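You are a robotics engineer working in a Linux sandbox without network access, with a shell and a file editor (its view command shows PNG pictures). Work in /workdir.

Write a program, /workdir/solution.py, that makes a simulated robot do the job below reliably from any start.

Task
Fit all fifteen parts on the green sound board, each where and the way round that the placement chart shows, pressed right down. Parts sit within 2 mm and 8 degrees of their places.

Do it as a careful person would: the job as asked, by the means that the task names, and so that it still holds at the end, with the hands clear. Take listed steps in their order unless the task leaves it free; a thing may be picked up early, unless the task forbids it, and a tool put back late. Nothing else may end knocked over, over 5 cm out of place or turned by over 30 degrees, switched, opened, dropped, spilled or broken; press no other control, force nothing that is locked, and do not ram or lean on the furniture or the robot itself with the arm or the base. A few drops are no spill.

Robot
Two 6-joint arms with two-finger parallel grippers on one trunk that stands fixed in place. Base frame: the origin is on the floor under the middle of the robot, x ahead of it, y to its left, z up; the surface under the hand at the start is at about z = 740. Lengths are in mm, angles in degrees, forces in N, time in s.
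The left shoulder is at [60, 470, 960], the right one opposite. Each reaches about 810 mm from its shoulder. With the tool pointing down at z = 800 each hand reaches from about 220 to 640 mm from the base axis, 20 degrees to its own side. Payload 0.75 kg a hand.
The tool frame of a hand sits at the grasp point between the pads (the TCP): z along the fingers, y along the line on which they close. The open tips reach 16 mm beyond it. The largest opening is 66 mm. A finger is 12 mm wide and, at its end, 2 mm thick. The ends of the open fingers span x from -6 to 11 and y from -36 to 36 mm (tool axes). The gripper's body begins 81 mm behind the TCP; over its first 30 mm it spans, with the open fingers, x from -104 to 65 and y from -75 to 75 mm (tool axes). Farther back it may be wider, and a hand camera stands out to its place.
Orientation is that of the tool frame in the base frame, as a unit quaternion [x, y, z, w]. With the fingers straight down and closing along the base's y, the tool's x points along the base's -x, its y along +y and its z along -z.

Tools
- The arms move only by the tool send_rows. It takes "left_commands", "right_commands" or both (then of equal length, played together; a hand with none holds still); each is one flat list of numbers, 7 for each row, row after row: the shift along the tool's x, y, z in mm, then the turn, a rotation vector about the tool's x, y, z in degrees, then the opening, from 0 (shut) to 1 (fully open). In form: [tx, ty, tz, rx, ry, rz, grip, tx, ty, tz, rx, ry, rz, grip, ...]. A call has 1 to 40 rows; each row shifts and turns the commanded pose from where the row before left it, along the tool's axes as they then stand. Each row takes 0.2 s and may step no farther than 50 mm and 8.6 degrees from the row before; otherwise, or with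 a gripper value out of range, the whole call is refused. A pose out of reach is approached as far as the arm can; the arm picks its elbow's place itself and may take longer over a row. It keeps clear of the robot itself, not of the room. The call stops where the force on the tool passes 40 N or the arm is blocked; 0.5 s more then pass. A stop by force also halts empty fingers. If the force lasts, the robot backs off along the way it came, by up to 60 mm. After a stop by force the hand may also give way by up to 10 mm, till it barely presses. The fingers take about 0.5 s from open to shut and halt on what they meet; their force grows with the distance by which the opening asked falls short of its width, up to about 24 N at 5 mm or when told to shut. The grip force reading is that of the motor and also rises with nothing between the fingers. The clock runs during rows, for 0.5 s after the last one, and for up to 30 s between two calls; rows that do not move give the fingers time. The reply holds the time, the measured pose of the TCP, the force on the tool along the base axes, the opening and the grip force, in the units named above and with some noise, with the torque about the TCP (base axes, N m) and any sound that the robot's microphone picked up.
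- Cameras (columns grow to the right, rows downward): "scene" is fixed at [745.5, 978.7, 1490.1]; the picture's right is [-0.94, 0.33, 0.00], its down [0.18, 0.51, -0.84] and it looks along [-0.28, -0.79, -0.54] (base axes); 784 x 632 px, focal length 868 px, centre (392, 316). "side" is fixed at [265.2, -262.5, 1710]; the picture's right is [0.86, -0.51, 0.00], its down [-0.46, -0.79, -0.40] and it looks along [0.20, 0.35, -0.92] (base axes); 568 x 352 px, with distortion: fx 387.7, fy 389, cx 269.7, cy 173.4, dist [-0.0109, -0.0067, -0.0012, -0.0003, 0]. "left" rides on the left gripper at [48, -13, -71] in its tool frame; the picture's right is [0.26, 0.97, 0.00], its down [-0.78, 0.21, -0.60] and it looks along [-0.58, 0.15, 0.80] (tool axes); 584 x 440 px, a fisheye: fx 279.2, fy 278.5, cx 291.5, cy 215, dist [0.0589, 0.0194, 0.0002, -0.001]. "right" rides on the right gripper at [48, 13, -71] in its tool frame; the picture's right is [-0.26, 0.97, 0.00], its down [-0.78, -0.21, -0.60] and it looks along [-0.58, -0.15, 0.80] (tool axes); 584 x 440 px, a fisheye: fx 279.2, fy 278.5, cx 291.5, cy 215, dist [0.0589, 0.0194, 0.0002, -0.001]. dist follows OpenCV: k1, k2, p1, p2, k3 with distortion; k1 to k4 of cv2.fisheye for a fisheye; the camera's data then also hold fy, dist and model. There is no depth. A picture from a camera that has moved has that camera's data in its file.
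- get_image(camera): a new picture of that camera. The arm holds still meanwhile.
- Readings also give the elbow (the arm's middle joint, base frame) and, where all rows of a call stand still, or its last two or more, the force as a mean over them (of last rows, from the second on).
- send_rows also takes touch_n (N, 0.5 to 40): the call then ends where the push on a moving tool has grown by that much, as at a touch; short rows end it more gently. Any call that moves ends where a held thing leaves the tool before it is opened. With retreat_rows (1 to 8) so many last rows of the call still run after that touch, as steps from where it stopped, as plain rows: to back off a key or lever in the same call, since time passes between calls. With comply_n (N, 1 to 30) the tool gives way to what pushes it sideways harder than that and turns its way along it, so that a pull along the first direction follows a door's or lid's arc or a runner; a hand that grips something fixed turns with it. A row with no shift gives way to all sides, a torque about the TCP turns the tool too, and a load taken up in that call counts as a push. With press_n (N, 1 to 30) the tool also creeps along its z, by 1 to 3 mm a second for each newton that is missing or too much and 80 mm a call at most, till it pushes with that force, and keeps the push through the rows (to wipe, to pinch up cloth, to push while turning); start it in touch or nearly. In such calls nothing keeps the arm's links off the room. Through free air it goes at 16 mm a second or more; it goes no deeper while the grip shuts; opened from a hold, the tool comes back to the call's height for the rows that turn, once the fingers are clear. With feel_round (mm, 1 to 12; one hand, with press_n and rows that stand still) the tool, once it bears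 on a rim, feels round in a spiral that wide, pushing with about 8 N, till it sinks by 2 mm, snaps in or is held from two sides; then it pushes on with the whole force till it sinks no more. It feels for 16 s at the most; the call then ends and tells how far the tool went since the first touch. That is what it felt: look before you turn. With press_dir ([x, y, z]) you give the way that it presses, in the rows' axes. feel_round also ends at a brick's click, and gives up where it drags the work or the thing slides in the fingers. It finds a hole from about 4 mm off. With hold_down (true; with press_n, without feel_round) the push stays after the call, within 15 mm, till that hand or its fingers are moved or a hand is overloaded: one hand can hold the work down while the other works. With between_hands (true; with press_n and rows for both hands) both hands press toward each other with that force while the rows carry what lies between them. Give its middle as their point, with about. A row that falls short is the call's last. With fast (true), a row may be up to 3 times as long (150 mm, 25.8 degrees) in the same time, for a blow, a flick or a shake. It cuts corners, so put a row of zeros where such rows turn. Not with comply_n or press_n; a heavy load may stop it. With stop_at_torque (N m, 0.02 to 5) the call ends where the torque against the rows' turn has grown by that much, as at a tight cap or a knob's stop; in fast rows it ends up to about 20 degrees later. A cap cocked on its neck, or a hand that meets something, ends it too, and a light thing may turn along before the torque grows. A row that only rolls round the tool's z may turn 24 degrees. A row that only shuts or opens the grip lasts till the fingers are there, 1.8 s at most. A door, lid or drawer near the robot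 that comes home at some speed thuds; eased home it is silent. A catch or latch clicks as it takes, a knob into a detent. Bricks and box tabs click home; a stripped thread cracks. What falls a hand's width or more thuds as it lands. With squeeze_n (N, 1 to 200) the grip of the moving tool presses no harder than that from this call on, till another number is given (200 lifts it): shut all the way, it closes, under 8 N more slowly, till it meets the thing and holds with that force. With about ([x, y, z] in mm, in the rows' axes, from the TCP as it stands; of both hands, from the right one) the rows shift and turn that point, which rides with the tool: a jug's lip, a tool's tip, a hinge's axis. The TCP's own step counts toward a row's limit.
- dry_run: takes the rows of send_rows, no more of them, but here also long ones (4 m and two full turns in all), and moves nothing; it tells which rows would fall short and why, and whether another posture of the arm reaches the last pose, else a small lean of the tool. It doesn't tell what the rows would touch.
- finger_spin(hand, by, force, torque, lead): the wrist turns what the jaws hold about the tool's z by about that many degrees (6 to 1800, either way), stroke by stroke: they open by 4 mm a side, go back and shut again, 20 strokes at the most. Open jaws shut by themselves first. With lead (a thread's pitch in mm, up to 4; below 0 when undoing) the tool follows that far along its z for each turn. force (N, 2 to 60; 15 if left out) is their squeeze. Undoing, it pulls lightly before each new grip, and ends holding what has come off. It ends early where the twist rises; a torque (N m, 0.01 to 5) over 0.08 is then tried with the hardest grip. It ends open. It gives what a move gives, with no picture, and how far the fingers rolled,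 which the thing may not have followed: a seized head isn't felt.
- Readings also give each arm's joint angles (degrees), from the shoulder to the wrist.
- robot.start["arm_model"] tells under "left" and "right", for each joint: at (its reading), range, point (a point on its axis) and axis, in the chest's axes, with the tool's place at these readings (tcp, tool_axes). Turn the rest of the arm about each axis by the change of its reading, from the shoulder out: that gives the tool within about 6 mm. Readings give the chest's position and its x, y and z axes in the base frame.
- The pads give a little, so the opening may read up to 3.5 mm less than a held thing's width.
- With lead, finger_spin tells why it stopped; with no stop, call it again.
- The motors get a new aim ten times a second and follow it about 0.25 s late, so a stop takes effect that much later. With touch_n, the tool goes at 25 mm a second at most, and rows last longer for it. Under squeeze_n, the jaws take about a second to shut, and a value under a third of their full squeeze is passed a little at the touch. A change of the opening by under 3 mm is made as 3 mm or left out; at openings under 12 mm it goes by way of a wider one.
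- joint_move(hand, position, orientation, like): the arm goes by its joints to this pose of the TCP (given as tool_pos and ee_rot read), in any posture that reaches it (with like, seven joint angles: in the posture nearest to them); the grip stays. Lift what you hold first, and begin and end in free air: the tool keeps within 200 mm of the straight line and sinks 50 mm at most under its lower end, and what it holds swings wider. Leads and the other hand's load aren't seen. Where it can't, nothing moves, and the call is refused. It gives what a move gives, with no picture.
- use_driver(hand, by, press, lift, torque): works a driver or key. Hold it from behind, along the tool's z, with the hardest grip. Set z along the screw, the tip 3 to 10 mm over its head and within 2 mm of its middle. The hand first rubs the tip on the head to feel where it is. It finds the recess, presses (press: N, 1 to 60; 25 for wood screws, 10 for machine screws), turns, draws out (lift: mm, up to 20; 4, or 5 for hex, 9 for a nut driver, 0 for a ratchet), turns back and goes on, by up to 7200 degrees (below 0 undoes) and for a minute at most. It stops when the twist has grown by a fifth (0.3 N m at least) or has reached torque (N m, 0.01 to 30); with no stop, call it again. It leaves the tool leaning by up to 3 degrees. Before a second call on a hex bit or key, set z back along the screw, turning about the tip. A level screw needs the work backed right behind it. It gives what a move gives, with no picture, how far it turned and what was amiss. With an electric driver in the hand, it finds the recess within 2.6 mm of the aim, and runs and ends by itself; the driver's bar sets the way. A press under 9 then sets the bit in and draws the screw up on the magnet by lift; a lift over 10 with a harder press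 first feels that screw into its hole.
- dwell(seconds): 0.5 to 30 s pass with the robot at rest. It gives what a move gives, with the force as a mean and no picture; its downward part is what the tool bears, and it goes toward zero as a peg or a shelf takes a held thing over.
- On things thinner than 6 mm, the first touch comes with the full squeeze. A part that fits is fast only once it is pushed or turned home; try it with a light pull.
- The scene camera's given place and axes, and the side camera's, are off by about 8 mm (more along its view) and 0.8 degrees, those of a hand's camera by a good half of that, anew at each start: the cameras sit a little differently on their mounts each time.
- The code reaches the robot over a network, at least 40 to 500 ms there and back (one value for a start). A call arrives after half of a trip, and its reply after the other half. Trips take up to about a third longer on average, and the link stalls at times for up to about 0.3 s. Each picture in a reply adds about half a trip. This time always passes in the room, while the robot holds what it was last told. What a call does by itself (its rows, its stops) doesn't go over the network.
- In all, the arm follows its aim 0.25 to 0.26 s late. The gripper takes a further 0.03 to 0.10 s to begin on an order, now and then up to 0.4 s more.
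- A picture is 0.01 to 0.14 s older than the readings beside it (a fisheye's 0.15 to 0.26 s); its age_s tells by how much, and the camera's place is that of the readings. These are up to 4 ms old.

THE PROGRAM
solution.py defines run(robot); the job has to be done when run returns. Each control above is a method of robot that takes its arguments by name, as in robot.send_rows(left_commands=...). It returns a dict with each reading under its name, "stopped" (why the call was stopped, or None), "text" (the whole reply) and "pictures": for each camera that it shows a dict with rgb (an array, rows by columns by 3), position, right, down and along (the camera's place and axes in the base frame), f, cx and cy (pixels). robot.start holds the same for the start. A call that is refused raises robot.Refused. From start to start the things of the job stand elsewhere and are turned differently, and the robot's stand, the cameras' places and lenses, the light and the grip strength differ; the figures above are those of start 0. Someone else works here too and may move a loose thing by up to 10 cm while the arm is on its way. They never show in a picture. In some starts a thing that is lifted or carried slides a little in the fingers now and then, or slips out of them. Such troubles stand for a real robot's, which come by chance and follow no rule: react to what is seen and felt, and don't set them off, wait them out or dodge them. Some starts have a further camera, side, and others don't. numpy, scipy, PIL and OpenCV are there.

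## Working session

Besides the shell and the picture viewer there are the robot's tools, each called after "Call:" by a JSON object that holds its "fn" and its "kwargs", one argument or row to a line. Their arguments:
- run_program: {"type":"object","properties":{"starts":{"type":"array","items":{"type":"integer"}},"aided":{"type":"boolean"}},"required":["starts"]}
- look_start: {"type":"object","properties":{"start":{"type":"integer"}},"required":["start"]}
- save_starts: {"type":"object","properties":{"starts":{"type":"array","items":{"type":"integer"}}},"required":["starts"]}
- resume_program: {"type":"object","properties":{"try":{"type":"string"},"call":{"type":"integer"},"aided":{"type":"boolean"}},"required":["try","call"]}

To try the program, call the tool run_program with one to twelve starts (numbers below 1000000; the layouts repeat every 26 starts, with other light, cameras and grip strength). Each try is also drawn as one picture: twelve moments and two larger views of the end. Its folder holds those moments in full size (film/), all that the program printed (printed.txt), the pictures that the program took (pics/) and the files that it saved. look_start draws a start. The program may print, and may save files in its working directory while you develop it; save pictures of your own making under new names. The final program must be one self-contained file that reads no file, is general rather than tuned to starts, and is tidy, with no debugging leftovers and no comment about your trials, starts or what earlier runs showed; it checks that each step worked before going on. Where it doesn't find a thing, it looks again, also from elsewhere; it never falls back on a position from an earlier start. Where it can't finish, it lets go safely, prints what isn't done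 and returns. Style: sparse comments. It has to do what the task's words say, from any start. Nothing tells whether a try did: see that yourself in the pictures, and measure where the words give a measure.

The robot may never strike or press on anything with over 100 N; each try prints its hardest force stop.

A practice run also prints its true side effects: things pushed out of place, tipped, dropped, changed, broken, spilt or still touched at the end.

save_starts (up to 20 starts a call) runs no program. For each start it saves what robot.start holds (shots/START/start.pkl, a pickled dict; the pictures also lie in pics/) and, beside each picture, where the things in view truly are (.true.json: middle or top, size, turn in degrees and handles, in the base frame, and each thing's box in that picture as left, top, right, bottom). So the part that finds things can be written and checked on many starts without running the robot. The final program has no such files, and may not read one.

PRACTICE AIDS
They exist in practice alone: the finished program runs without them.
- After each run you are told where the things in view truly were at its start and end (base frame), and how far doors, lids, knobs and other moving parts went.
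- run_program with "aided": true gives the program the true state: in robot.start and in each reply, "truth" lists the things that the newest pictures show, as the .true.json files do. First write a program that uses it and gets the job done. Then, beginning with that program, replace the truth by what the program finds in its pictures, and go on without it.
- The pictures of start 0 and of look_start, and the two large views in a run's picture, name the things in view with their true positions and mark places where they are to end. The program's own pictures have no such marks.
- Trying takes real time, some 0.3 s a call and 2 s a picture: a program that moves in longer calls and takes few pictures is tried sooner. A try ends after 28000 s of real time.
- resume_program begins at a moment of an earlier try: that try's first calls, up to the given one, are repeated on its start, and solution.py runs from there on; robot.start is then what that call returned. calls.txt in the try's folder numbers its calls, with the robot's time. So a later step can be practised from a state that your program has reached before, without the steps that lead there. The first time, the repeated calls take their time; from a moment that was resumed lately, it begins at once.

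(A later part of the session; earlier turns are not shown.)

```bash
cd /workdir && for s in 35 38; do echo == $s; grep -v " lower \| picked \| atlas \|confirm True\| show " runs/033_start$s/log.txt | cut -c1-170 | sed 's/cost//; s/ tilt / t/; s/ roll / r/; s/ yaw / y/; s/  */ /g'; done
```

```text
== 35
[20 2m] cal right 8 8 [ 571.6 -124.9] [0.15, 0.14, 0.43, 0.11, 0.08, 0.03]
[39 3m] cal left 8 8 [ 571.6 -124.9] [0.68, 0.59, 0.4, 0.14, 0.14, 0.09]
[99 9m] inspect [ 84. 425. -8.] ('volume', 'tilt 22 r127 y-4') (1950, 0, 'volume', 5) [1.1, 1.7, 0.9]
[118 11m] inspect [ 58. -301. -8.] None None [4.4, 2.5, 3.7]
[141 14m] inspect [ 84. 405. -8.] None (12103, 1102, 'amplifier', 5) [-2.5, 4.2, -1.9]
[186 20m] inspect [112. 11. -8.] None (9209, 1153, 'volume', 5) [-0.3, -0.3, -0.0]
[192 20m] inspect [110. -29. -8.] None None [-0.3, -0.3, -0.0]
[192 20m] survey {'transformer': 1} 3 [[58.0, -301.0], [84.0, 405.0], [112.0, 11.0], [110.0, -29.0]]
[220 22m] survey {} 3 [[-92.0, -175.0]]
[220 23m] BZ1 via left 2.6 lean 45 open 24 at [-88. 256. -4.] t0 r164 y-41
[246 24m] BZ1 FIT right 0.3 lean 45 open 24 at [-260. 4. -6.] t90 r-16 y135
[286 26m] push no 0.6 0.6 0.6 0.7 0.8 0.8 1.8 3.0 4.2 10.6 > 10.6 xy [-4.2, -0.7] q2 50
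[305 27m] push no 3.6 9.5 12.6 12.6 12.7 12.7 12.7 > 12.7 xy [0.9, -4.1] q2 57
[306 27m] J1 FIT right 0.4 lean 45 open 23 at [ 154. -150. -9.] t90 r90 y-174
[344 29m] push SNAP -0.6 0.5 1.3 3.5 > 6.7 xy [-0.8, -0.5] q2 57
[346 29m] C1 via right 4.8 lean 38 open 25 at [-138. -46. -5.] t90 r91 y172
[368 30m] C1 via right 2.0 lean 45 open 27 at [-282. 95. 4.] t180 r-90 y180
[376 30m] inspect [-282. 95. 4.] ('large cap', 'tilt 0 r59 y-2') (25476, 2207, 'large cap', 3) [2.5, 2.6, 3.8]
[376 30m] confirm False [0. 0. 0. 0. 0. 0.] -0.1
[376 30m] C1 FIT right 0.3 lean 38 open 27 at [-281. 96. -3.] t0 r59 y-2
[395 32m] !! the large cap cannot be fitted as it is held: laying it aside
[406 32m] C1 via left 2.0 lean 45 open 25 at [-281. 95. 4.] t180 r-90 y-105
[427 33m] C1 FIT right 0.0 lean 38 open 25 at [-281. 98. -5.] t90 r15 y-90
[464 35m] push SNAP -0.8 0.5 1.8 > 5.7 xy [-0.2, -0.8] q2 55
[466 35m] T1 FIT right 0.6 lean 52 open 29 at [ 86. -355. -6.] t90 r-0 y-171
[516 37m] push no -1.3 -0.0 -0.0 -0.0 0.3 0.4 3.0 3.3 3.9 4.1 > 4.1 xy [-3.4, -0.7] q2 53
[533 37m] push SNAP -1.1 -1.1 -0.8 > -0.3 xy [-2.8, -0.7] q2 56
[534 37m] C2 via right 7.0 lean 15 open 23 at [ 122. -265. -5.] t90 r90 y96
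[559 38m] C2 FIT right 0.2 lean 45 open 27 at [-283. 88. -5.] t90 r75 y-75
[597 40m] push SNAP 0.5 0.9 1.3 1.8 3.3 > 7.1 xy [-0.1, -1.5] q2 62
[599 40m] U1 via right 5.6 lean 23 open 31 at [-187. 55. -7.] t105 r-180 y-60
[619 40m] U1 via left 3.6 lean 52 open 31 at [-222. 45. 3.] t180 r-90 y-90
[642 41m] U1 FIT right 1.6 lean 38 open 31 at [-224. 48. -7.] t90 r-0 y-45
[682 42m] push no 0.2 0.2 0.1 0.1 > 0.2 xy [-0.6, -0.3] q2 65
[697 43m] push no -0.8 -0.7 -0.7 -0.7 > -0.7 xy [0.2, -0.0] q2 65
[710 43m] push no -0.4 -0.4 -0.4 -0.4 > -0.4 xy [0.2, -0.3] q2 65
[743 45m] push no 0.2 0.5 0.6 0.6 0.6 0.5 0.7 1.0 > 1.0 xy [0.1, -0.2] q2 66
[759 45m] push no -0.4 -0.5 -0.5 -0.5 > -0.4 xy [-0.3, 1.0] q2 66
[776 46m] push no -0.2 -0.3 -0.3 -0.4 > -0.2 xy [-0.1, -0.9] q2 66
[811 48m] push SNAP 0.9 1.0 0.9 1.0 0.8 0.8 5.0 > 6.5 xy [-2.4, -0.3] q2 66
[813 48m] U2 FIT right 0.5 lean 30 open 33 at [ 66. -215. 8.] t0 r125 y0
[821 49m] inspect [ 66. -215. 8.] ('voice module', 'tilt 0 r177 y-0') (14133, 14133, 'voice module', 3) [0.1, 1.2, 3.6]
[821 49m] confirm False [0. 0. 0. 0. 0. 0.] 0.6
[821 49m] U2 FIT right 0.5 lean 30 open 33 at [ 65. -215. 8.] t0 r177 y-0
[863 51m] push SNAP -0.2 -0.0 0.6 1.1 2.5 > 6.5 xy [-0.2, -0.3] q2 51
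[865 51m] L1 FIT right 0.4 lean 52 open 22 at [ -3. -323. -6.] t90 r90 y154
[899 53m] push SNAP 0.4 1.3 2.2 3.1 > 6.1 xy [0.4, -0.9] q2 58
[901 53m] K1 FIT right 0.8 lean 45 open 26 at [-195. 130. -6.] t90 r-0 y-46
[933 54m] push SNAP -0.7 0.5 0.7 3.1 > 6.6 xy [0.4, -0.9] q2 58
[935 54m] C3 FIT right 0.2 lean 45 open 20 at [-155. -223. -7.] t90 r91 y117
[952 55m] !! the small cap cannot be fitted as it is held: laying it aside
[952 55m] !! there is no place to rest the small cap
[978 57m] inspect [-206. 111. -8.] ('small cap', 'tilt 90 r-85 y-48') (25909, 3875, 'small cap', 3) [5.6, 5.1, 5.8]
[978 57m] survey {} 3 []
[978 57m] C3 via right 2.1 lean 18 open 20 at [ 13. -120. -7.] t90 r90 y-85
[1001 58m] C3 FIT right 0.1 lean 45 open 20 at [-189. 24. -7.] t90 r90 y150
[1041 60m] push no -0.1 -0.1 0.0 0.8 1.6 1.7 1.8 1.7 > 1.8 xy [-0.5, -0.2] q2 50
[1061 61m] push no 0.6 0.5 0.4 0.4 1.9 1.8 2.0 2.0 > 2.0 xy [-1.7, -0.7] q2 50
[1082 62m] push SNAP -0.3 0.7 1.3 1.7 1.7 1.8 2.0 2.2 7.6 7.9 > 7.9 xy [-0.1, -2.8] q2 50
[1084 62m] C4 via left 4.8 lean 45 open 20 at [-208. 112. -7.] t90 r-85 y-48
[1109 63m] C4 via left 2.0 lean 45 open 20 at [-212. 65. -0.] t180 r-90 y-105
[1132 64m] C4 FIT right 0.0 lean 52 open 20 at [-210. 68. -6.] t90 r-15 y-90
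[1141 65m] inspect [-210. 68. -6.] ('small cap', 'tilt 90 r-11 y-89') (19001, 1787, 'small cap', 3) [5.4, 2.2, 3.6]
[1141 65m] confirm False [0. 0. 0. 0. 0. 0.] 0.8
[1141 65m] C4 FIT right 0.0 lean 45 open 20 at [-209. 68. -7.] t90 r-11 y-89
[1176 66m] push no -0.8 -0.9 -0.8 -0.8 > -0.8 xy [0.1, 0.9] q2 47
[1191 67m] push no -0.7 -0.7 -1.2 -1.2 > -0.7 xy [0.5, -0.0] q2 47
[1206 67m] push no -0.8 -0.7 -0.7 -0.6 > -0.6 xy [0.6, -0.4] q2 47
[1228 68m] push SNAP 0.6 1.0 1.6 3.4 > 6.5 xy [-0.4, -0.8] q2 48
[1230 68m] J2 via right 4.5 lean 45 open 23 at [-120. -96. -8.] t90 r180 y-10
[1251 69m] J2 via left 2.4 lean 45 open 23 at [-220. 96. -2.] t180 r-90 y-105
[1274 70m] J2 FIT right 0.2 lean 52 open 23 at [-222. 98. -8.] t90 r-0 y-90
[1321 71m] push SNAP -1.2 -0.1 0.0 0.0 0.1 1.1 4.3 > 6.2 xy [-1.6, -1.4] q2 48
[1323 71m] J3 via left 5.2 lean 38 open 23 at [-35. 282. -8.] t90 r-180 y50
[1346 72m] J3 via left 2.4 lean 45 open 19 at [-221. 85. -2.] t180 r-90 y75
[1364 73m] J3 FIT right 0.2 lean 52 open 19 at [-222. 88. -6.] t90 r90 y-90
[1375 74m] inspect [-222. 88. -6.] ('terminal', 'tilt 90 r90 y-90') (20639, 630, 'terminal', 4) [1.7, 2.4, 4.3]
[1375 74m] confirm False [0. 0. 0. 0. 0. 0.] 1.0
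[1375 74m] J3 FIT right 0.2 lean 52 open 19 at [-221. 88. -6.] t90 r90 y-90
[1411 75m] push SNAP -0.2 0.4 1.7 2.5 > 5.6 xy [0.1, -0.6] q2 49
[1413 75m] C5 via right 2.5 lean 20 open 26 at [-131. 95. -10.] t90 r-0 y10
[1435 76m] C5 FIT right 0.4 lean 45 open 26 at [-198. 74. -10.] t90 r-0 y165
[1485 79m] push no -0.7 0.1 0.1 0.1 0.2 0.5 0.6 0.6 > 0.6 xy [-0.2, -0.6] q2 42
[1507 80m] push SNAP -0.0 1.3 2.9 > 6.6 xy [-0.2, 0.2] q2 42
[1509 80m] VR1 via right 6.3 lean 41 open 21 at [ 8. 120. -7.] t93 r-180 y57
[1529 81m] VR1 FIT right 0.1 lean 48 open 22 at [-245. 26. -7.] t93 r180 y-45
[1563 83m] push SNAP 0.0 0.2 1.9 > 6.5 xy [-0.3, -0.3] q2 40
[1573 83m] standing BZ1 None
[1573 83m] standing J1 -0.9
[1573 83m] standing T1 1.0
[1573 83m] standing L1 -0.6
[1573 83m] standing J2 -1.1
[1596 85m] inspect [130. 325. -8.] None None [4.5]
[1602 85m] inspect [118. 217. -8.] None (1490, 752, 'buzzer', 3) [-1.8, 0.9, -0.2]
[1609 86m] inspect [16. 11. 6.] None None [-1.8, 0.9, -0.2]
[1616 86m] inspect [122. 287. -8.] None None [-1.8, 0.9, -0.2]
[1623 87m] inspect [-26. -29. 6.] ('buzzer', 'tilt 90 r35 y112') (7197, 2005, 'buzzer', 3) [2.3, 2.2, 2.0]
[1623 87m] survey {} 3 [[130.0, 325.0], [46.0, -75.0], [118.0, 217.0], [16.0, 11.0], [122.0, 287.0], [4.0, 45.0], [120.0, 307.0], [118.0, 237.0], [210.0, 351.0], [120.0, 
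[1623 87m] BZ1 via right 6.1 lean 38 open 24 at [-15. -31. 8.] t90 r35 y112
[1631 88m] inspect [-15. -31. 8.] None (4074, 438, 'buzzer', 3) [1.3, 1.2, 1.4]
[1631 88m] !! the buzzer is no longer where it was
[1656 89m] inspect [-352. -99. -8.] None (9684, 60, 'buzzer', 3) [-2.5, -1.7, -4.4]
[1656 89m] survey {'buzzer': 1} 3 [[-44.0, -35.0]]
[1673 90m] survey {'buzzer': 1} 3 []
[1682 91m] standing J1 -1.2
[1685 92m] !! Not fitted: BZ1 (buzzer)
[1685 92m] end; seated 14
== 38
[20 2m] cal right 8 8 [522.8 -15.2] [0.18, 0.12, 0.21, 0.1, 0.08, 0.04]
[39 3m] cal left 8 8 [522.8 -15.2] [0.26, 0.14, 0.18, 0.1, 0.11, 0.06]
[153 15m] survey {} 3 []
[153 16m] BZ1 FIT left 1.0 lean 38 open 24 at [ 72. 286. -4.] t0 r137 y-45
[190 18m] push no 0.2 2.2 2.2 4.2 4.2 4.2 4.2 4.3 5.1 5.9 > 5.9 xy [-0.7, 4.0] q2 68
[215 19m] push no -3.4 -3.1 -3.0 -2.4 -2.2 -1.9 -2.1 > -1.9 xy [-2.4, -0.4] q2 56
[216 19m] T1 via right 2.0 lean 18 open 29 at [-143. -78. -6.] t90 r0 y92
[238 19m] T1 FIT right 0.0 lean 45 open 29 at [-190. -47. -6.] t90 r-0 y150
[268 21m] push SNAP 1.0 2.2 2.6 > 6.9 xy [-0.7, -0.5] q2 57
[270 21m] C1 via right 4.0 lean 45 open 25 at [ 110. -308. -5.] t90 r90 y54
[295 22m] C1 via right 2.0 lean 45 open 27 at [-213. 45. 4.] t180 r-90 y75
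[316 23m] C1 FIT left 0.0 lean 45 open 27 at [-214. -19. -3.] t90 r-60 y75
[359 25m] push no -0.7 -0.7 -0.2 1.1 1.1 1.3 1.3 1.4 7.0 7.2 > 7.2 xy [-0.9, 2.9] q2 55
[379 26m] push no -3.4 -3.3 -3.0 -2.8 -2.5 -2.3 -1.8 > -1.8 xy [-7.0, 5.6] q2 59
[380 26m] C2 via left 4.8 lean 45 open 25 at [119. 105. -5.] t90 r89 y172
[402 27m] C2 FIT right 2.2 lean 38 open 25 at [-160. -67. -5.] t90 r89 y135
[421 28m] !! the large cap cannot be fitted as it is held: laying it aside
[432 28m] C2 via left 4.2 lean 38 open 27 at [-212. -12. -5.] t90 r107 y-105
[454 29m] C2 via left 2.2 lean 45 open 27 at [-213. -14. 4.] t180 r-90 y60
[476 30m] C2 FIT right 0.2 lean 52 open 27 at [-213. -11. -5.] t90 r60 y-90
[517 32m] push SNAP 0.3 0.4 0.4 0.4 0.5 2.2 > 7.3 xy [-0.4, -1.8] q2 57
[519 32m] U2 FIT right 0.1 lean 38 open 14 at [ 65. -210. 8.] t0 r108 y-1
[527 32m] inspect [ 65. -210. 8.] ('voice module', 'tilt 0 r103 y-1') (15378, 14536, 'voice module', 3) [-0.1, 3.5, 1.6]
[527 32m] confirm False [0. 0. 0. 0. 0. 0.] -2.2
[527 32m] U2 FIT right 0.1 lean 38 open 14 at [ 64. -209. 8.] t0 r103 y-1
[560 34m] push SNAP 0.6 1.7 2.8 5.0 > 8.2 xy [0.7, -1.5] q2 58
[562 34m] L1 FIT right 0.9 lean 45 open 22 at [-130. -216. -7.] t90 r-89 y-168
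[581 35m] !! the choke cannot be fitted as it is held: laying it aside
[591 36m] L1 FIT left 0.2 lean 52 open 22 at [-160. -66. -7.] t90 r-78 y150
[632 37m] push SNAP 0.7 1.3 1.6 1.6 1.6 2.0 2.3 7.0 9.6 > 10.2 xy [0.4, 3.5] q2 58
[634 37m] K1 via left 2.2 lean 0 open 26 at [ 16. 320. -6.] t90 r-0 y130
[656 38m] K1 FIT left 0.2 lean 52 open 26 at [-214. 41. -6.] t90 r-0 y60
[688 39m] push SNAP -0.1 1.4 2.4 > 7.3 xy [0.1, 0.6] q2 54
[690 39m] C3 FIT right 0.6 lean 52 open 18 at [-86. 80. -7.] t90 r91 y-113
[700 40m] inspect [-86. 80. -7.] ('small cap', 'tilt 90 r90 y-113') (23070, 4858, 'small cap', 3) [5.6, 5.2, 2.6]
[700 40m] confirm False [0. 0. 0. 0. 0. 0.] 0.4
[700 40m] C3 FIT right 0.6 lean 45 open 18 at [-86. 80. -7.] t90 r90 y-113
[739 42m] push SNAP 0.3 1.5 2.0 3.3 > 7.2 xy [0.4, -1.2] q2 65
[741 42m] C4 via left 2.1 lean 18 open 20 at [-113. 134. -7.] t90 r91 y133
[761 42m] C4 FIT right 0.1 lean 45 open 20 at [-190. -46. -7.] t90 r91 y150
[794 44m] push SNAP 0.3 2.1 3.6 > 10.0 xy [0.2, -1.0] q2 58
[796 44m] J2 via left 4.6 lean 38 open 23 at [132. 295. -8.] t90 r-180 y22
[824 45m] J2 via left 2.4 lean 45 open 19 at [-212. 45. -2.] t180 r-90 y45
[851 46m] J2 FIT right 0.2 lean 52 open 19 at [-213. 48. -6.] t90 r90 y-90
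[860 47m] inspect [-213. 48. -6.] ('terminal', 'tilt 90 r90 y-91') (12726, 1206, 'terminal', 3) [2.4, 1.8, 3.1]
[860 47m] confirm False [0. 0. 0. 0. 0. 0.] 1.1
[860 47m] J2 FIT right 0.2 lean 52 open 19 at [-212. 49. -6.] t90 r90 y-91
[895 49m] push no 0.2 0.3 0.3 0.2 > 0.3 xy [-1.1, 1.3] q2 55
[913 49m] push SNAP 0.0 0.0 0.1 1.5 > 7.0 xy [-1.2, -1.2] q2 55
[915 49m] J1 FIT right 0.4 lean 45 open 23 at [-134. 21. -9.] t90 r90 y-93
[948 51m] push SNAP 2.5 2.7 2.9 4.2 > 7.4 xy [0.2, -0.3] q2 59
[950 51m] J3 via left 7.5 lean 28 open 30 at [130. 198. -8.] t90 r180 y-100
[970 52m] J3 via left 4.5 lean 45 open 23 at [-152. 19. -8.] t90 r180 y-105
[993 53m] J3 via left 2.4 lean 38 open 19 at [-153. 16. -2.] t180 r-90 y75
[1015 53m] J3 FIT right 0.2 lean 52 open 19 at [-153. 19. -6.] t90 r90 y-90
[1049 55m] push no -0.6 -0.6 -0.6 -0.5 > -0.5 xy [0.6, 1.0] q2 51
[1063 55m] push no -0.3 -0.3 -0.2 -0.2 > -0.2 xy [-0.3, 0.6] q2 50
[1078 56m] push SNAP -0.4 0.1 -0.0 2.5 > 6.3 xy [1.3, -1.5] q2 50
[1080 56m] C5 via right 2.4 lean 0 open 26 at [ 10. -297. -10.] t90 r-0 y63
[1105 56m] C5 FIT right 0.4 lean 45 open 26 at [-150. -5. -10.] t90 r-0 y180
[1146 58m] push no -1.3 -1.2 -1.0 -1.2 > -1.0 xy [-0.3, 0.6] q2 48
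[1167 58m] push SNAP -0.9 -0.8 0.7 2.4 > 5.9 xy [-1.2, -0.5] q2 48
[1169 59m] VR1 via left 2.1 lean 17 open 22 at [-48. 317. -7.] t93 r-0 y120
[1194 59m] VR1 FIT right 0.1 lean 48 open 22 at [-153. -12. -7.] t93 r-0 y-90
[1228 61m] push no -0.3 -0.5 -0.5 -0.4 > -0.3 xy [0.7, 2.0] q2 46
[1245 62m] push no -0.8 -0.3 -0.3 -0.1 -0.0 0.1 0.5 1.0 > 1.0 xy [-1.5, 2.8] q2 46
[1263 62m] push SNAP 0.6 1.1 1.2 1.3 1.6 1.7 2.0 > 7.7 xy [-0.7, 0.3] q2 45
[1282 63m] survey {} 3 [[-1.0, 69.0]]
[1300 64m] survey {} 3 [[-1.0, 69.0], [-45.0, -33.0]]
[1309 65m] standing C1 -0.6
[1309 65m] standing C2 0.8
[1309 65m] standing J1 -0.8
[1312 66m] !! Not fitted: U1 (amplifier)
[1312 66m] end; seated 14
```

```bash
cd /workdir && for s in 36 44 46 32; do echo == $s; grep -v " lower \| picked \| atlas \|confirm True\| show \| via \| cal " runs/033_start$s/log.txt | cut -c1-150 | sed 's/cost//; s/ tilt / t/; s/ roll / r/; s/ yaw / y/; s/  */ /g; s/ [0-9]*m\]/]/; s/ open .* at / /' | grep -v "confirm False" | awk '/ FIT /{printf "\n%s %s %s %s L%s ", $1,$2,$4,$5,$7; next} /push SNAP/{n=split($0,a,">"); printf " S(%d)%s", NF-9, a[2]; next} {printf "\n      %s", $0}' | sed 's/ xy / /g; s/, /,/g'; done
```

```text
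== 36

      [155] survey {} 3 [[28.0,-73.0]]
      [188] inspect [-198. 157. -5.] ('large cap','tilt 90 r96 y15') (44048,6560,'large cap',3) [4.6,4.7,5.0]
      [228] inspect [-195. 156. 4.] ('large cap','tilt 1 r-74 y-162') (31408,2989,'large cap',3) [2.4,3.3,3.9]
[228] C1 left 0.0 L37 
      [245] !! the large cap cannot be fitted as it is held: laying it aside
      [270] inspect [-194. 155. 4.] ('large cap','tilt 1 r-46 y-167') (30799,3134,'large cap',3) [2.4,3.4,3.7]
[270] C1 left 0.1 L37 
      [288] !! the large cap cannot be fitted as it is held: laying it aside
      [315] inspect [-194. 155. 4.] ('large cap','tilt 0 r-82 y-140') (30226,2375,'large cap',3) [2.2,2.5,3.2]
[315] C1 left 0.0 L45 
      [333] !! the large cap cannot be fitted as it is held: laying it aside
[372] C1 left 0.0 L45 
      [406] push no 0.8 1.0 1.0 1.1 1.1 1.1 1.2 1.3 > 1.3 [-0.1,-1.0] q2 57
      [424] push no 1.0 1.1 1.2 1.3 1.3 1.3 1.4 1.4 > 1.4 [-0.5,-0.5] q2 56
      [443] push no 1.0 1.1 1.2 1.2 1.2 1.2 1.4 1.5 > 1.5 [-0.2,1.3] q2 57
      [475] push no -0.3 0.7 1.0 1.0 1.0 1.0 1.1 1.1 > 1.1 [-1.2,1.8] q2 54 S(9) 5.4 [-2.0,1.2] q2 54
[551] C2 right 0.0 L45  S(8) 6.6 [-0.5,-1.9] q2 56
[661] U1 left 0.5 L45  S(8) 6.5 [-0.2,0.8] q2 61
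[706] L1 right 2.0 L40 
      [740] push no -0.4 -0.3 -0.3 -0.2 > -0.2 [-0.1,0.5] q2 59
      [754] push no -0.3 -0.2 -0.1 -0.0 > -0.0 [0.3,0.0] q2 59 S(9) 9.1 [1.3,-3.7] q2 58
[780] K1 left 1.2 L45  S(5) 6.9 [-0.3,0.3] q2 53
[815] T1 right 0.8 L38  S(6) 6.3 [-0.9,-0.1] q2 57
[870] C3 right 0.1 L45 
      [879] inspect [-205. 51. -7.] ('small cap','tilt 90 r101 y-75') (23157,4749,'small cap',3) [5.3,3.2,5.5]
[879] C3 right 0.8 L45  S(8) 5.9 [0.9,-0.4] q2 64
[917] BZ1 right 0.1 L22  S(6) 7.3 [-0.5,-0.8] q2 63
[971] C4 right 0.5 L45 
      [987] !! the small cap cannot be fitted as it is held: laying it aside
[1054] C4 right 0.0 L52 
      [1093] push no 0.1 0.1 0.6 0.6 0.8 0.7 0.8 0.9 > 0.9 [-0.4,1.9] q2 66 S(8) 8.4 [-0.5,0.6] q2 66
[1203] J2 right 0.2 L52  S(6) 6.0 [0.2,-0.2] q2 54
[1267] J1 right 0.4 L45  S(8) 6.2 [0.2,-0.4] q2 60
[1379] J3 right 0.2 L52  S(4) 6.0 [-0.2,-0.6] q2 53
[1423] C5 right 0.4 L52 
      [1456] push no -0.4 -0.3 -0.3 -0.3 > -0.3 [1.2,-0.2] q2 48
      [1471] push no -0.3 -0.3 -0.2 -0.1 > -0.1 [-0.5,1.1] q2 48
      [1485] push no -0.3 -0.2 -0.2 -0.1 > -0.1 [0.1,-0.0] q2 48 S(5) 4.6 [0.8,-0.5] q2 48
[1535] VR1 right 0.1 L48 
      [1590] !! the volume cannot be fitted as it is held: laying it aside
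[1608] VR1 right 0.1 L48 
      [1616] inspect [-150. -85. -7.] ('volume','tilt 93 r-0 y-35') (22745,4847,'volume',3) [4.7,4.1,2.4]
[1616] VR1 right 0.1 L48  S(5) 6.0 [-0.1,-0.9] q2 46
      [1675] survey {} 3 [[-272.0,205.0],[-284.0,163.0]]
[1675] U2 right 0.0 L38 
      [1684] inspect [ 70. -233. 8.] ('voice module','tilt 0 r73 y-1') (18838,10551,'voice module',3) [-0.1,3.0,3.2]
[1684] U2 right 0.0 L38  S(5) 6.6 [0.7,-1.5] q2 58
      [1728] standing C1 0.9
      [1728] standing C2 0.6
      [1728] standing K1 -0.6
      [1728] standing C4 0.7
      [1728] standing J1 -1.3
      [1728] standing U2 1.6
      [1743] push no 0.9 1.2 1.2 1.4 1.7 1.7 1.8 > 1.8 [-3.4,-0.4] q2 57
      [1753] standing BZ1 -0.8
      [1753] standing C4 -1.1
      [1755] !! All fifteen parts are fitted.
      [1755] end; seated 15== 44

      [98] inspect [216. 418. -8.] ('volume','tilt 17 r109 y105') (-333,-333,'volume',5) [-1.0,-1.3,-1.0]
      [156] inspect [120. 234. -8.] None None [5.6,5.0,4.6]
      [181] inspect [-306. -236. -8.] None None [5.7,4.3,3.0]
      [188] inspect [274. 316. -8.] None None [5.7,4.3,3.0]
      [194] survey {} 3 [[216.0,418.0],[120.0,234.0],[-306.0,-216.0],[-306.0,-236.0],[274.0,316.0],[32.0,-196.0],[132.0,206.0],[-68.0,-23
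[217] VR1 right 0.2 L41 
      [235] !! the volume cannot be fitted as it is held: laying it aside
[277] VR1 right 0.1 L48 
      [285] inspect [-226. -105. -7.] ('volume','tilt 93 r-0 y101') (19376,6165,'volume',3) [3.9,1.5,2.9]
[285] VR1 right 0.2 L41 
      [305] !! the volume cannot be fitted as it is held: laying it aside
[320] VR1 right 0.1 L48  S(5) 6.9 [-0.1,-0.5] q2 45
[359] K1 left 0.6 L38  S(4) 6.7 [0.5,0.1] q2 54
[422] T1 right 0.1 L45  S(8) 6.7 [0.5,-0.5] q2 58
      [498] inspect [-216. -30. 4.] ('large cap','tilt 180 r-95 y60') (28179,17820,'large cap',3) [1.9,3.5,3.5]
[520] C1 left 0.0 L45 
      [529] inspect [-213. -32. -3.] ('large cap','tilt 90 r11 y150') (32940,5085,'large cap',3) [4.0,3.2,2.5]
[529] C1 right 0.7 L38  S(5) 5.4 [-0.4,-0.5] q2 64
[626] U1 left 0.5 L38  S(5) 6.0 [-0.2,1.2] q2 57
      [699] inspect [-202. -38. -5.] ('large cap','tilt 90 r144 y-114') (44588,7957,'large cap',3) [5.2,4.8,4.0]
[753] C2 right 0.2 L45  S(5) 6.8 [-0.0,-0.9] q2 61
[790] U2 right 0.1 L38 
      [798] inspect [ 66. -214. 8.] ('voice module','tilt 0 r172 y-0') (12728,5881,'voice module',3) [-1.2,3.1,2.4]
[798] U2 right 0.1 L38  S(7) 7.3 [0.3,-1.1] q2 59
[859] L1 right 0.4 L45 
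      [876] !! the choke cannot be fitted as it is held: laying it aside
[904] L1 right 0.3 L45  S(5) 7.3 [-0.1,0.4] q2 57
[958] C3 right 0.2 L45  S(4) 7.4 [0.1,-0.7] q2 62
[992] BZ1 right 0.1 L22  S(6) 7.6 [-0.0,0.1] q2 62
[1053] C4 right 0.1 L45  S(4) 7.3 [-0.3,-1.0] q2 55
[1169] J2 right 0.2 L52 
      [1203] push no -0.6 -0.6 -0.7 -0.6 > -0.6 [-0.1,0.6] q2 55 S(5) 6.2 [-1.4,-1.0] q2 55
[1221] J1 right 0.6 L52  S(5) 7.0 [-0.4,-0.7] q2 61
[1331] J3 right 0.2 L52  S(6) 6.4 [0.1,-1.2] q2 51
[1389] C5 right 0.4 L45  S(5) 6.9 [-0.5,-0.5] q2 48
      [1433] standing K1 -0.7
      [1436] !! All fifteen parts are fitted.
      [1436] end; seated 15== 46

      [124] inspect [-241. 105. -8.] None None [4.4,4.5,4.2]
      [157] inspect [279. 237. -8.] None None [4.4,3.7,2.7]
      [164] inspect [-13. -51. 6.] None None [4.4,3.7,2.7]
      [175] inspect [255. 189. -8.] None (-2571,-2571,'volume',5) [-2.9,-2.1,-1.9]
      [175] survey {'terminal': 1} 3 [[-241.0,105.0],[279.0,237.0],[-13.0,-51.0],[255.0,189.0],[-301.0,-227.0]]
      [205] survey {} 3 []
[205] T1 right 0.0 L52 
      [243] push no -1.0 -1.0 -1.0 -0.8 > -0.8 [-0.7,0.1] q2 46
      [257] push no -0.9 -0.8 -0.8 -0.6 > -0.6 [0.2,0.0] q2 46 S(10) 6.0 [0.4,-1.5] q2 46
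[285] J1 right 1.3 L45  S(6) 8.5 [0.7,-0.0] q2 50
[342] C1 right 0.2 L45 
      [350] inspect [-235. 88. -5.] ('large cap','tilt 90 r79 y-74') (42907,5506,'large cap',3) [5.0,3.0,5.3]
[350] C1 right 0.0 L52 
      [397] push no 0.5 0.5 0.5 0.4 0.4 0.4 0.4 0.4 > 0.5 [0.8,-0.9] q2 56 S(6) 6.6 [-0.3,-0.6] q2 57
[478] U1 right 0.4 L38 
      [500] !! the amplifier cannot be fitted as it is held: laying it aside
      [546] inspect [-231. 200. 3.] ('amplifier','tilt 180 r42 y92') (36095,836,'amplifier',4) [3.5,2.7,3.0]
[570] U1 right 0.4 L38 
      [588] !! the amplifier cannot be fitted as it is held: laying it aside
      [609] inspect [-235. 91. -7.] ('amplifier','tilt 90 r0 y-61') (55706,763,'amplifier',4) [3.3,4.4,2.2]
[609] U1 right 0.4 L38 
      [628] !! the amplifier cannot be fitted as it is held: laying it aside
      [647] inspect [-236. 92. -7.] ('amplifier','tilt 90 r0 y-62') (61327,1697,'amplifier',4) [3.3,4.3,3.6]
[647] U1 right 0.8 L38  S(8) 6.9 [-0.5,-0.3] q2 59
[715] C2 right 0.0 L52 
      [768] push no -1.2 -1.3 -1.2 -0.7 0.2 0.1 0.1 0.1 > 0.2 [0.7,-1.3] q2 63
      [795] push no -0.5 -0.3 0.5 0.5 0.8 0.8 0.8 0.8 > 0.8 [0.0,-0.7] q2 64
      [821] push no -0.7 -0.8 -0.2 -0.2 -0.2 -0.2 -0.2 -0.3 > -0.2 [-0.1,-1.8] q2 62 S(5) 7.2 [0.3,-1.4] q2 64
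[849] U2 right 0.0 L22 
      [857] inspect [ 66. -215. 8.] ('voice module','tilt 0 r63 y-0') (14653,13737,'voice module',3) [-0.5,3.5,2.4]
[857] U2 right 0.0 L45  S(5) 7.4 [0.8,-1.5] q2 53
[920] L1 right 0.2 L52 
      [959] push no -0.7 0.2 0.3 0.2 0.2 0.2 0.2 0.5 > 0.5 [0.8,-1.5] q2 48
      [979] push no -0.8 -0.7 -0.4 -0.2 1.1 1.2 1.2 1.3 2.0 3.0 > 3.0 [0.1,-1.2] q2 48
      [998] push no 0.4 0.4 0.4 0.4 0.5 0.5 0.4 0.5 > 0.5 [-0.6,0.6] q2 47
      [1019] push no 0.1 0.2 0.1 0.1 > 0.2 [-0.1,-0.1] q2 47
      [1040] push no -0.5 0.3 0.2 0.3 0.2 0.3 0.2 0.2 > 0.3 [-0.4,1.0] q2 47 S(9) 7.3 [-0.2,-0.8] q2 47
[1062] K1 right 0.6 L38  S(5) 7.3 [0.5,-0.9] q2 54
[1121] C3 right 0.1 L45 
      [1130] inspect [-148. 63. -7.] ('small cap','tilt 90 r106 y-75') (18933,4504,'small cap',3) [4.7,2.7,3.8]
[1130] C3 right 0.2 L52 
      [1171] push no -0.9 -1.0 -1.0 -1.0 > -0.9 [1.6,-1.5] q2 55 S(5) 5.7 [0.1,0.3] q2 55
[1194] BZ1 right 0.4 L38  S(7) 8.4 [0.1,-1.4] q2 45
      [1245] !! the fingers missed the small cap
      [1270] inspect [127. 35. -8.] ('small cap','tilt 90 r98 y60') (16159,3574,'small cap',3) [4.8,4.1,4.6]
      [1270] survey {} 3 [[-293.0,-25.0]]
[1290] C4 right 0.1 L45 
      [1328] push no 0.1 1.4 1.5 1.5 1.8 2.2 2.3 2.6 3.4 6.6 > 6.6 [0.3,-0.4] q2 45 S(3) -0.4 [0.4,-2.6] q2 50
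[1401] J2 right 0.2 L45  S(4) 5.2 [0.8,-1.0] q2 47
[1523] J3 right 0.2 L45  S(5) 5.9 [0.7,-0.7] q2 45
[1563] C5 right 0.7 L45 
      [1594] push no -0.5 -0.4 -0.4 -0.4 > -0.4 [-0.5,1.1] q2 39
      [1612] push no -0.6 -0.6 -0.6 -0.5 > -0.5 [0.5,0.0] q2 39 S(5) 7.1 [0.8,-1.1] q2 38
[1628] VR1 right 1.2 L41 
      [1645] !! the volume cannot be fitted as it is held: laying it aside
[1660] VR1 right 0.1 L52  S(5) 7.1 [-1.8,-0.7] q2 36
      [1707] standing U1 0.8
      [1707] standing U2 0.9
      [1707] standing C4 1.0
      [1707] standing C5 -0.6
      [1709] !! All fifteen parts are fitted.
      [1709] end; seated 15== 32

      [93] inspect [273. 288. -8.] None None [5.0,5.1,5.2]
      [113] inspect [245. 260. -8.] None None [1.8,4.7,4.2]
      [156] inspect [-173. 138. -8.] None None [2.6,5.3,5.8]
      [162] inspect [-287. 214. -8.] None None [2.6,5.3,5.8]
      [168] survey {'buzzer': 1} 3 [[273.0,288.0],[245.0,260.0],[-173.0,138.0],[-287.0,214.0]]
      [197] survey {} 3 [[-145.0,-548.0],[-277.0,-548.0],[-129.0,-500.0],[-139.0,-528.0],[-89.0,-150.0]]
[197] J1 right 0.3 L45 
      [215] !! the jack cannot be fitted as it is held: laying it aside
[231] J1 right 0.3 L45  S(4) 7.0 [-0.2,-0.6] q2 50
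[269] T1 right 0.0 L52  S(10) 5.3 [-0.9,-1.1] q2 47
      [352] !! the fingers did not get down round the terminal
      [378] inspect [ 57. -216. 4.] ('voice module','tilt 0 r2 y-3') (3829,3829,'voice module',3) [0.7,-0.5,2.4]
      [378] survey {} 3 [[239.0,238.0],[-271.0,-112.0],[-29.0,320.0]]
[405] J2 left 1.0 L45  S(5) 7.2 [0.0,0.8] q2 65
      [447] !! the fingers did not get down round the terminal
      [465] survey {} 3 [[-279.0,-134.0],[-229.0,-70.0],[-293.0,-16.0],[-259.0,-138.0],[-103.0,-222.0],[-289.0,-76.0]]
[531] J3 right 0.2 L45 
      [550] !! the terminal cannot be fitted as it is held: laying it aside
[568] J3 right 0.2 L52  S(5) 6.0 [-0.1,-1.4] q2 43
[611] C1 right 0.3 L38 
      [626] !! the large cap cannot be fitted as it is held: laying it aside
[677] C1 right 0.0 L45  S(5) 7.6 [-0.0,-0.6] q2 55
[764] U1 right 0.6 L45  S(5) 5.8 [-0.9,-1.4] q2 59
[841] C2 right 0.0 L52 
      [850] inspect [-220. 84. -5.] ('large cap','tilt 90 r57 y-45') (36404,5439,'large cap',3) [4.6,3.5,2.9]
[850] C2 right 0.5 L52  S(5) 6.3 [-0.2,-0.5] q2 47
[891] U2 right 0.0 L45 
      [899] inspect [ 55. -218. 8.] ('voice module','tilt 0 r39 y-3') (13867,12804,'voice module',3) [-0.1,3.4,2.2]
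[899] U2 right 0.0 L45  S(5) 6.1 [0.9,-1.4] q2 54
[936] L1 right 0.2 L52  S(7) 6.5 [0.3,-1.6] q2 50
[999] K1 right 0.5 L45  S(5) 6.3 [0.0,-0.4] q2 54
[1038] C3 right 0.4 L45 
      [1061] !! the small cap cannot be fitted as it is held: laying it aside
[1074] C3 right 1.3 L53  S(5) 7.0 [-0.1,-0.6] q2 54
[1111] BZ1 right 0.3 L34 
      [1113] !! out of the right arm's reach
      [1130] survey {} 3 [[1.0,66.0]]
[1130] BZ1 right 0.2 L34 
      [1148] !! the buzzer cannot be fitted as it is held: laying it aside
[1159] BZ1 right 0.6 L52  S(5) 6.4 [0.2,-0.7] q2 39
[1220] C4 right 0.1 L45 
      [1228] inspect [-153. 63. -7.] ('small cap','tilt 90 r38 y-172') (19385,4305,'small cap',3) [4.9,4.3,2.2]
[1228] C4 right 1.1 L45 
      [1267] push no -0.3 0.5 0.5 1.3 1.4 1.4 2.2 7.5 7.7 8.0 > 8.0 [-3.7,-2.8] q2 36 S(2) -1.2 [1.4,0.0] q2 51
[1282] C5 right 0.4 L45  S(4) 7.1 [-0.5,-0.4] q2 39
[1339] VR1 right 0.1 L48  S(4) 6.6 [-0.5,-1.3] q2 37
      [1385] standing J1 -0.8
      [1385] standing U1 0.8
      [1385] standing K1 -0.7
      [1388] !! All fifteen parts are fitted.
      [1388] end; seated 15
```

```bash
cd /workdir && cat dev.py | cut -c1-260; cat src/e_shapes.py
```

```text
import pickle,time,sys,glob,json,os
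for _f in sorted(glob.glob('/workdir/src/[a-y]_*.py')): exec(compile(open(_f).read(),_f,'exec'))
np.set_printoptions(precision=2,suppress=True,linewidth=200)
def loadview(f):
    d=json.load(open(f[:-4]+'.json'));d['rgb']=cv2.imread(f)[...,::-1].copy();return View(d)
def save(im,f='/tmp/m.png'): cv2.imwrite(f,np.ascontiguousarray(np.clip(im,0,255).astype(np.uint8)[...,::-1]))
def tile(ims,cols):
    h=max(i.shape[0] for i in ims);w=max(i.shape[1] for i in ims)
    ims=[np.pad(i,((0,h-i.shape[0]),(0,w-i.shape[1]),(0,0))) for i in ims]
    while len(ims)%cols: ims.append(ims[0]*0)
    return np.vstack([np.hstack(ims[i:i+cols]) for i in range(0,len(ims),cols)])
def truths(s):
    th={}
    for f in sorted(glob.glob(f'/workdir/shots/{s}/pics/*.true.json')):
        for t in json.load(open(f))['things']: th[(t['name'],tuple(t['centre']))]=t
    return list(th.values())
def calview(s,h,d):
    x,bias=pickle.load(open('/workdir/calx.pkl','rb'))[s,h];C=Calibration(h);C.set(x);v=View(d)
    q=ik(h,shifted(v.T,-bias)@inverse(nominal_mount(h)))
    if q is None:return None
    return v.at(C.tool(q)@C.mount)
def zoom(v,p,r=24,n=260,up=Z):
    d=np.array(p,float)-v.T[:3,3];d/=norm(d);a=np.cross(d,up);a/=norm(a);b=np.cross(d,a)
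    g=np.linspace(-r,r,n);P=np.array(p)+g[None,:,None]*a+g[:,None,None]*b
    uv=v.project(P).astype(np.float32);return cv2.remap(v.rgb,uv[...,0],uv[...,1],cv2.INTER_CUBIC)
BOARDS={s:(522,-20) for s in range(26)}
for _s in (1,4,6,7,11,17,19,20,24):BOARDS[_s]=(522,-120)
BOARDS.update({5:(572,-70),9:(572,-120),14:(572,-20),22:(522,-220)})
KIND={'amplifier module':'amplifier','audio transformer':'transformer','buzzer':'buzzer','choke coil':'choke','film capacitor':'film cap','large capacitor':'large cap','power jack':'jack','relay':'relay','small capacitor':'small cap','terminal block':'terminal
def plot(series,w=260,h=260,title=''):
    im=np.full((h,w,3),255,np.uint8);al=np.vstack([np.c_[x,y] for x,y in series]);lo,hi=al.min(0),al.max(0);hi=hi+1e-9
    cols=[(200,0,0),(0,140,0),(0,0,220),(200,120,0),(150,0,150),(0,150,150),(0,0,0)]
    for k,(x,y) in enumerate(series):
        p=((np.c_[x,y]-lo)/(hi-lo)*[w-20,-(h-40)]+[10,h-20]).astype(np.int32)
        cv2.polylines(im,[p],False,cols[k%7],1,cv2.LINE_AA)
        for a in p: cv2.circle(im,tuple(map(int,a)),2,cols[k%7],-1)
    cv2.putText(im,f'{title} x {lo[0]:.2f}..{hi[0]:.2f} y {lo[1]:.2f}..{hi[1]:.2f}',(2,12),0,.35,(0,0,0),1);return im
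def loadlog(p):
    L=pickle.load(open(f'/workdir/runs/{p}/log.pkl','rb'));out=[]
    for tag,d in L['views']:
        v=View.__new__(View);v.__dict__.update(d);out.append((tag,v))
    return L,out
def overlay(view,thing,things=(),n=200,r=None,others=()):
    r=r or thing.shape.radius+2;p=thing.centre
    d=p-view.T[:3,3];d/=norm(d);a=np.cross(d,[.02,0,1]);a/=norm(a);b=np.cross(d,a)
    g=np.linspace(-r,r,n);P=p+g[None,:,None]*a+g[:,None,None]*b
    uv=view.project(P).astype(np.float32);im=cv2.remap(view.rgb,uv[...,0],uv[...,1],cv2.INTER_CUBIC)
    im=(np.clip(im*view.gains*1.1,0,255)/255)**.8*255
    for t,col in [(thing,(255,0,255))]+[(o,(255,255,0)) for o in others]:
        f=t.shape.cast(t.T,view.T[:3,3],P-view.T[:3,3])[1]
        e=(f!=np.roll(f,1,0))|(f!=np.roll(f,1,1));e&=(np.indices(f.shape).sum(0)%4<2);im[e]=col
    return im.astype(np.uint8)
def rest_pose(shape,R,p,z=TABLE):
    c=np.vstack([np.array(list(itertools.product(*zip(q['low'],q['high'])))) for q in shape.pieces])@R.T
    m=R@shape.middle;return frame([p[0]-m[0],p[1]-m[1],z-c[:,2].min()],R)

def prep(s):
    L,V=loadlog(f'020_start{s}')
    for tag,v in V:
        v.slack=.6
        if tag=='fixed': continue
        C=Calibration(v.hand);C.set(L['cal'][v.hand][0]);v.free=np.pad(np.ones(np.subtract(v.rgb.shape[:2],8),np.uint8),4);v.free=clear_pixels(v,C.mount,v.width)
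    off=L['board'][:3,3]-np.r_[BOARDS[s],754]
    L['parts']=[(KIND[t['name']],np.array(t['centre'])+off,t) for t in L['truth'] if t['name'] in KIND]
    return L,V
SHAPES=dict(PARTS,holder=HOLDER,pad=PAD,unknown=LUMP)
def th(p): return p and Thing(p[0],SHAPES[p[0]],p[1])
class Log:
    def __init__(s,run):
        s.dir=f'/workdir/runs/{run}';s.L=pickle.load(open(s.dir+'/log.pkl','rb'));s.V={d['n']:d for d in s.L['views']};s.E=s.L['events']
        s.files=sorted(glob.glob(s.dir+'/pics/*.png'),key=lambda f:int(os.path.basename(f).split('_')[0]))[-len(s.V):];s.files=dict(zip(s.V,s.files))
        s.start=int(run.split('start')[1].split('_')[0]);s.board=list(s.L['states'].values())[0]['board'] if s.L['states'] else None
    def view(s,n):
        d=s.V[n];v=loadview(s.files[n]);v.T=d['T'];v.free=clear_pixels(v,inverse(d['tools'][d['hand']])@v.T,d['width']);return v
    def things(s,n): return [th(p) for p in s.V[n]['things']]
    def shot(s,n,hand,slack):
        d=s.V[n];back=inverse(d['tools'][hand]);v=s.view(n);v=v.at(back@v.T);v.slack,v.drift=(.02,v.drift) if d['hand']==hand else (.3,1.5*back[:3,:3])
        return v,[Thing('hand',gripper(d['widths'][hand]+1),np.eye(4))]+[t.at(back@t.T) for t in s.things(n)]
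    def truth(s,n,kind):
        off=s.board[:3,3]-np.r_[BOARDS[s.start%26],754]
        return [(np.array(t['centre'])+off,t) for t in s.V[n]['truth'] if KIND.get(t['name'])==kind]
    def holds(s):
        for e in s.E:
            if e['what']=='hold':
                ns=[n for n in s.V if n<=e['n']][-e['shots']:];hand=[h for h,p in s.V[ns[-1]]['held'].items() if p][0];yield e,ns,hand


# ---------------------------------------------------------------- shapes

SLABS = np.array([X, Y, Z, -X, -Y, -Z])


def box(colour, x, y, z):
    """A span is a half width or a pair of ends."""
    low, high = np.array([(-s, s) if np.isscalar(s) else s for s in (x, y, z)], float).T
    return dict(colour=colour, normals=SLABS, offsets=np.r_[high, -low], low=low, high=high, wall=None)


def rod(colour, radius, span, at=(0, 0, 0), axis=2, y_most=np.inf):
    spans = [span if i == axis else (at[i] - radius, at[i] + radius) for i in range(3)]
    spans[1] = (spans[1][0], min(spans[1][1], y_most))
    return dict(box(colour, *spans), wall=(np.array(at, float), np.arange(3) != axis, radius))


def outline(piece):
    corners = np.array(list(itertools.product(*zip(piece["low"], piece["high"]))))
    if not piece["wall"]:
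        return corners
    at, across, radius = piece["wall"]
    rim = np.repeat(corners[[0, -1]], 24, 0)
    angles = np.radians(np.arange(48) * 15)
    rim[:, across] = at[across] + radius * np.c_[np.cos(angles), np.sin(angles)]
    return np.minimum(rim, piece["high"])


class Shape:
    """A union of convex pieces."""

    def __init__(self, *pieces):
        self.pieces = pieces
        self.colours = np.array([list(COLOURS).index(p["colour"]) for p in pieces])
        self.low, self.high = np.min([p["low"] for p in pieces], 0), np.max([p["high"] for p in pieces], 0)
        self.middle, self.radius = (self.low + self.high) / 2, norm(self.high - self.low) / 2
        self.corners = np.array(list(itertools.product(*zip(self.low, self.high))))
        self.hull = np.vstack([outline(piece) for piece in pieces])

    def cast(self, T, eye, rays):
        """For each frame and ray: how far along it the shape is met, and the facet (colour * 8 + face, or -1)."""
        shape, T = T.shape[:-2] + rays.shape[:-1], T.reshape(-1, 4, 4)
        back, rays = T[:, :3, :3].swapaxes(1, 2).astype(np.float32), rays.reshape(-1, 3).T.astype(np.float32)
        eyes, ways, lengths = np.einsum("nij,nj->ni", back, eye - T[:, :3, 3]), back @ rays, (rays * rays).sum(0)
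        d = np.hstack(ways)
        depth, facet = np.full(d.shape[1], np.inf, np.float32), np.full(d.shape[1], -1, np.int16)
        for colour, piece in zip(self.colours, self.pieces):
            to, size = (piece["low"] + piece["high"]) / 2 - eyes, (piece["high"] - piece["low"]) / 2
            beyond = ((to * to).sum(1, keepdims=True) - size @ size).astype(np.float32)
            near = np.flatnonzero((to[:, None].astype(np.float32) @ ways)[:, 0] ** 2 > lengths * beyond)
            r, owner = d[:, near], near // len(lengths) if len(T) > 1 else [0]
            slope = piece["normals"].astype(np.float32) @ r + np.float32(1e-9)
            t = (piece["offsets"] - eyes @ piece["normals"].T).astype(np.float32).T[:, owner] / slope
            enter, leave = np.where(slope < 0, t, -np.inf), np.where(slope > 0, t, np.inf).min(0)
            if piece["wall"]:
                at, across, radius = piece["wall"]
                e, r = (eyes - at).T[across][:, owner], r[across].astype(float)
                a, b = (r * r).sum(0) + 1e-12, (e * r).sum(0)
                root = np.sqrt(np.maximum(b * b - a * ((e * e).sum(0) - radius ** 2), 0))
                enter, leave = np.vstack([enter, (-b - root) / a]), np.minimum(leave, (root - b) / a)
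            first = enter.max(0)
            hit = (first < leave) & (first > 0) & (first < depth[near])
            depth[near[hit]], facet[near[hit]] = first[hit], colour * 8 + enter[:, hit].argmax(0)
        return depth.reshape(shape), facet.reshape(shape)


def part_shape(kind, *pieces):
    return Shape(*pieces, *[rod("metal", .72, (-PIN, 0), at) for at in pin_places(kind)])


def capacitor(kind, colour, r, h):
    return part_shape(kind, rod(colour, r, (0, h)), rod("white", r + .05, (.4, h - .4), y_most=-.785 * r),
                      rod("grey", r * .755, (h, h + .05)), box("white", r * .4, (-.9 * r, -.5 * r), (h, h + .1)))


def finger(side, width):
    """One tapered finger in the tool frame."""
    normals = np.array([[1, 0, .3], [-1, 0, .42], [0, side, .45], [0, -side, -.07], Z, -Z])
    through = np.array([[7.5, 0, 16], [-3.5, 0, 16], [0, side * (width / 2 + 1.5), 16],
                        [0, side * width / 2, 16], [0, 0, 16], [0, 0, -42]])
    normals /= norm(normals, axis=1, keepdims=True)
    y = sorted([side * width / 2, side * (width / 2 + 28)])
    tip = dict(box("hand", 30, y, (-42, 16)), normals=normals, offsets=(normals * through).sum(1))
    return [tip, box("hand", (-31, 29), sorted([side * (width / 2 + 5), side * (width / 2 + 28)]), (-76, -38))]


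def gripper(width):
    return Shape(*finger(1, width), *finger(-1, width), box("hand", 21, 77, (-102, -74)),
                 box("hand", (-41, 31), 22, (-200, -84)), box("hand", (-116, -40), 24, (-143, -94)))


PARTS = {
    "buzzer": part_shape("buzzer", rod("black", 8.5, (0, 12.3)), rod("white", 4.6, (12.3, 12.35))),
    "jack": part_shape("jack", box("black", 7.8, 5.4, (0, 12.9)), rod("metal", 4.5, (-8.5, -7.8), (0, 0, 6.9), 0),
                       rod("black", 3, (-8.55, -7.8), (0, 0, 6.9), 0)),
    "relay": part_shape("relay", box("sky", 7.7, 9.45, (0, 16))),
    "terminal": part_shape("terminal", box("green", 6, 7.95, (0, 15.8)),
                           *[rod("grey", 2.8, (15.8, 16.1), (0, y, 0)) for y in (-4, 4)],
                           *[box("black", (-6.05, -6), (y - 2.4, y + 2.4), (3, 8)) for y in (-4, 4)]),
    "film cap": part_shape("film cap", box("yellow", 4.25, 9.5, (0, 16))),
    "choke": part_shape("choke", rod("holder", 7.5, (0, 3)), rod("copper", 6.7, (3, 14)), rod("holder", 7.5, (14, 17))),
    "volume": part_shape("volume", box("grey", 6.5, 7.45, (0, 8.8)), rod("white", 5.8, (8.8, 21.8))),
    "transformer": part_shape("transformer", box("grey", 4.1, 11, (0, 19.9)), box("yellow", 8.4, 6.1, (-.05, 15.6))),
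    "small cap": capacitor("small cap", "brown", 6.5, 20.8),
    "large cap": capacitor("large cap", "navy", 9, 29.7),
    "voice module": part_shape("voice module", box("black", 3.45, 11.9, (0, 7)), box("red", (-.2, 2.1), 12.9, (7, 26.9)),
                               box("white", (-3.2, -.2), 7.9, (10.5, 22.9))),
    "amplifier": part_shape("amplifier", box("black", (-2.8, 6.9), 12.2, (0, 27.8)), box("black", (-7, -2.8), 8, (0, 12))),
}
ROUND = {"small cap", "large cap", "choke", "buzzer"}
EITHER_WAY = {"relay", "film cap", "transformer", "volume", "choke", "buzzer"}
PAD = Shape(box("pad", 90, 50, (0, 12)))
HOLDER = Shape(box("holder", 76, 104, (-14, -.1)), box("board", 62, 90, (-1, 0)),
               *[box("brass", (x - 4, x + 4), y, (0, 3)) for x in (-24, 18) for y in ((-103, -87), (87, 103))])
LUMP = Shape(rod("black", 13, (-6, 14)))
```

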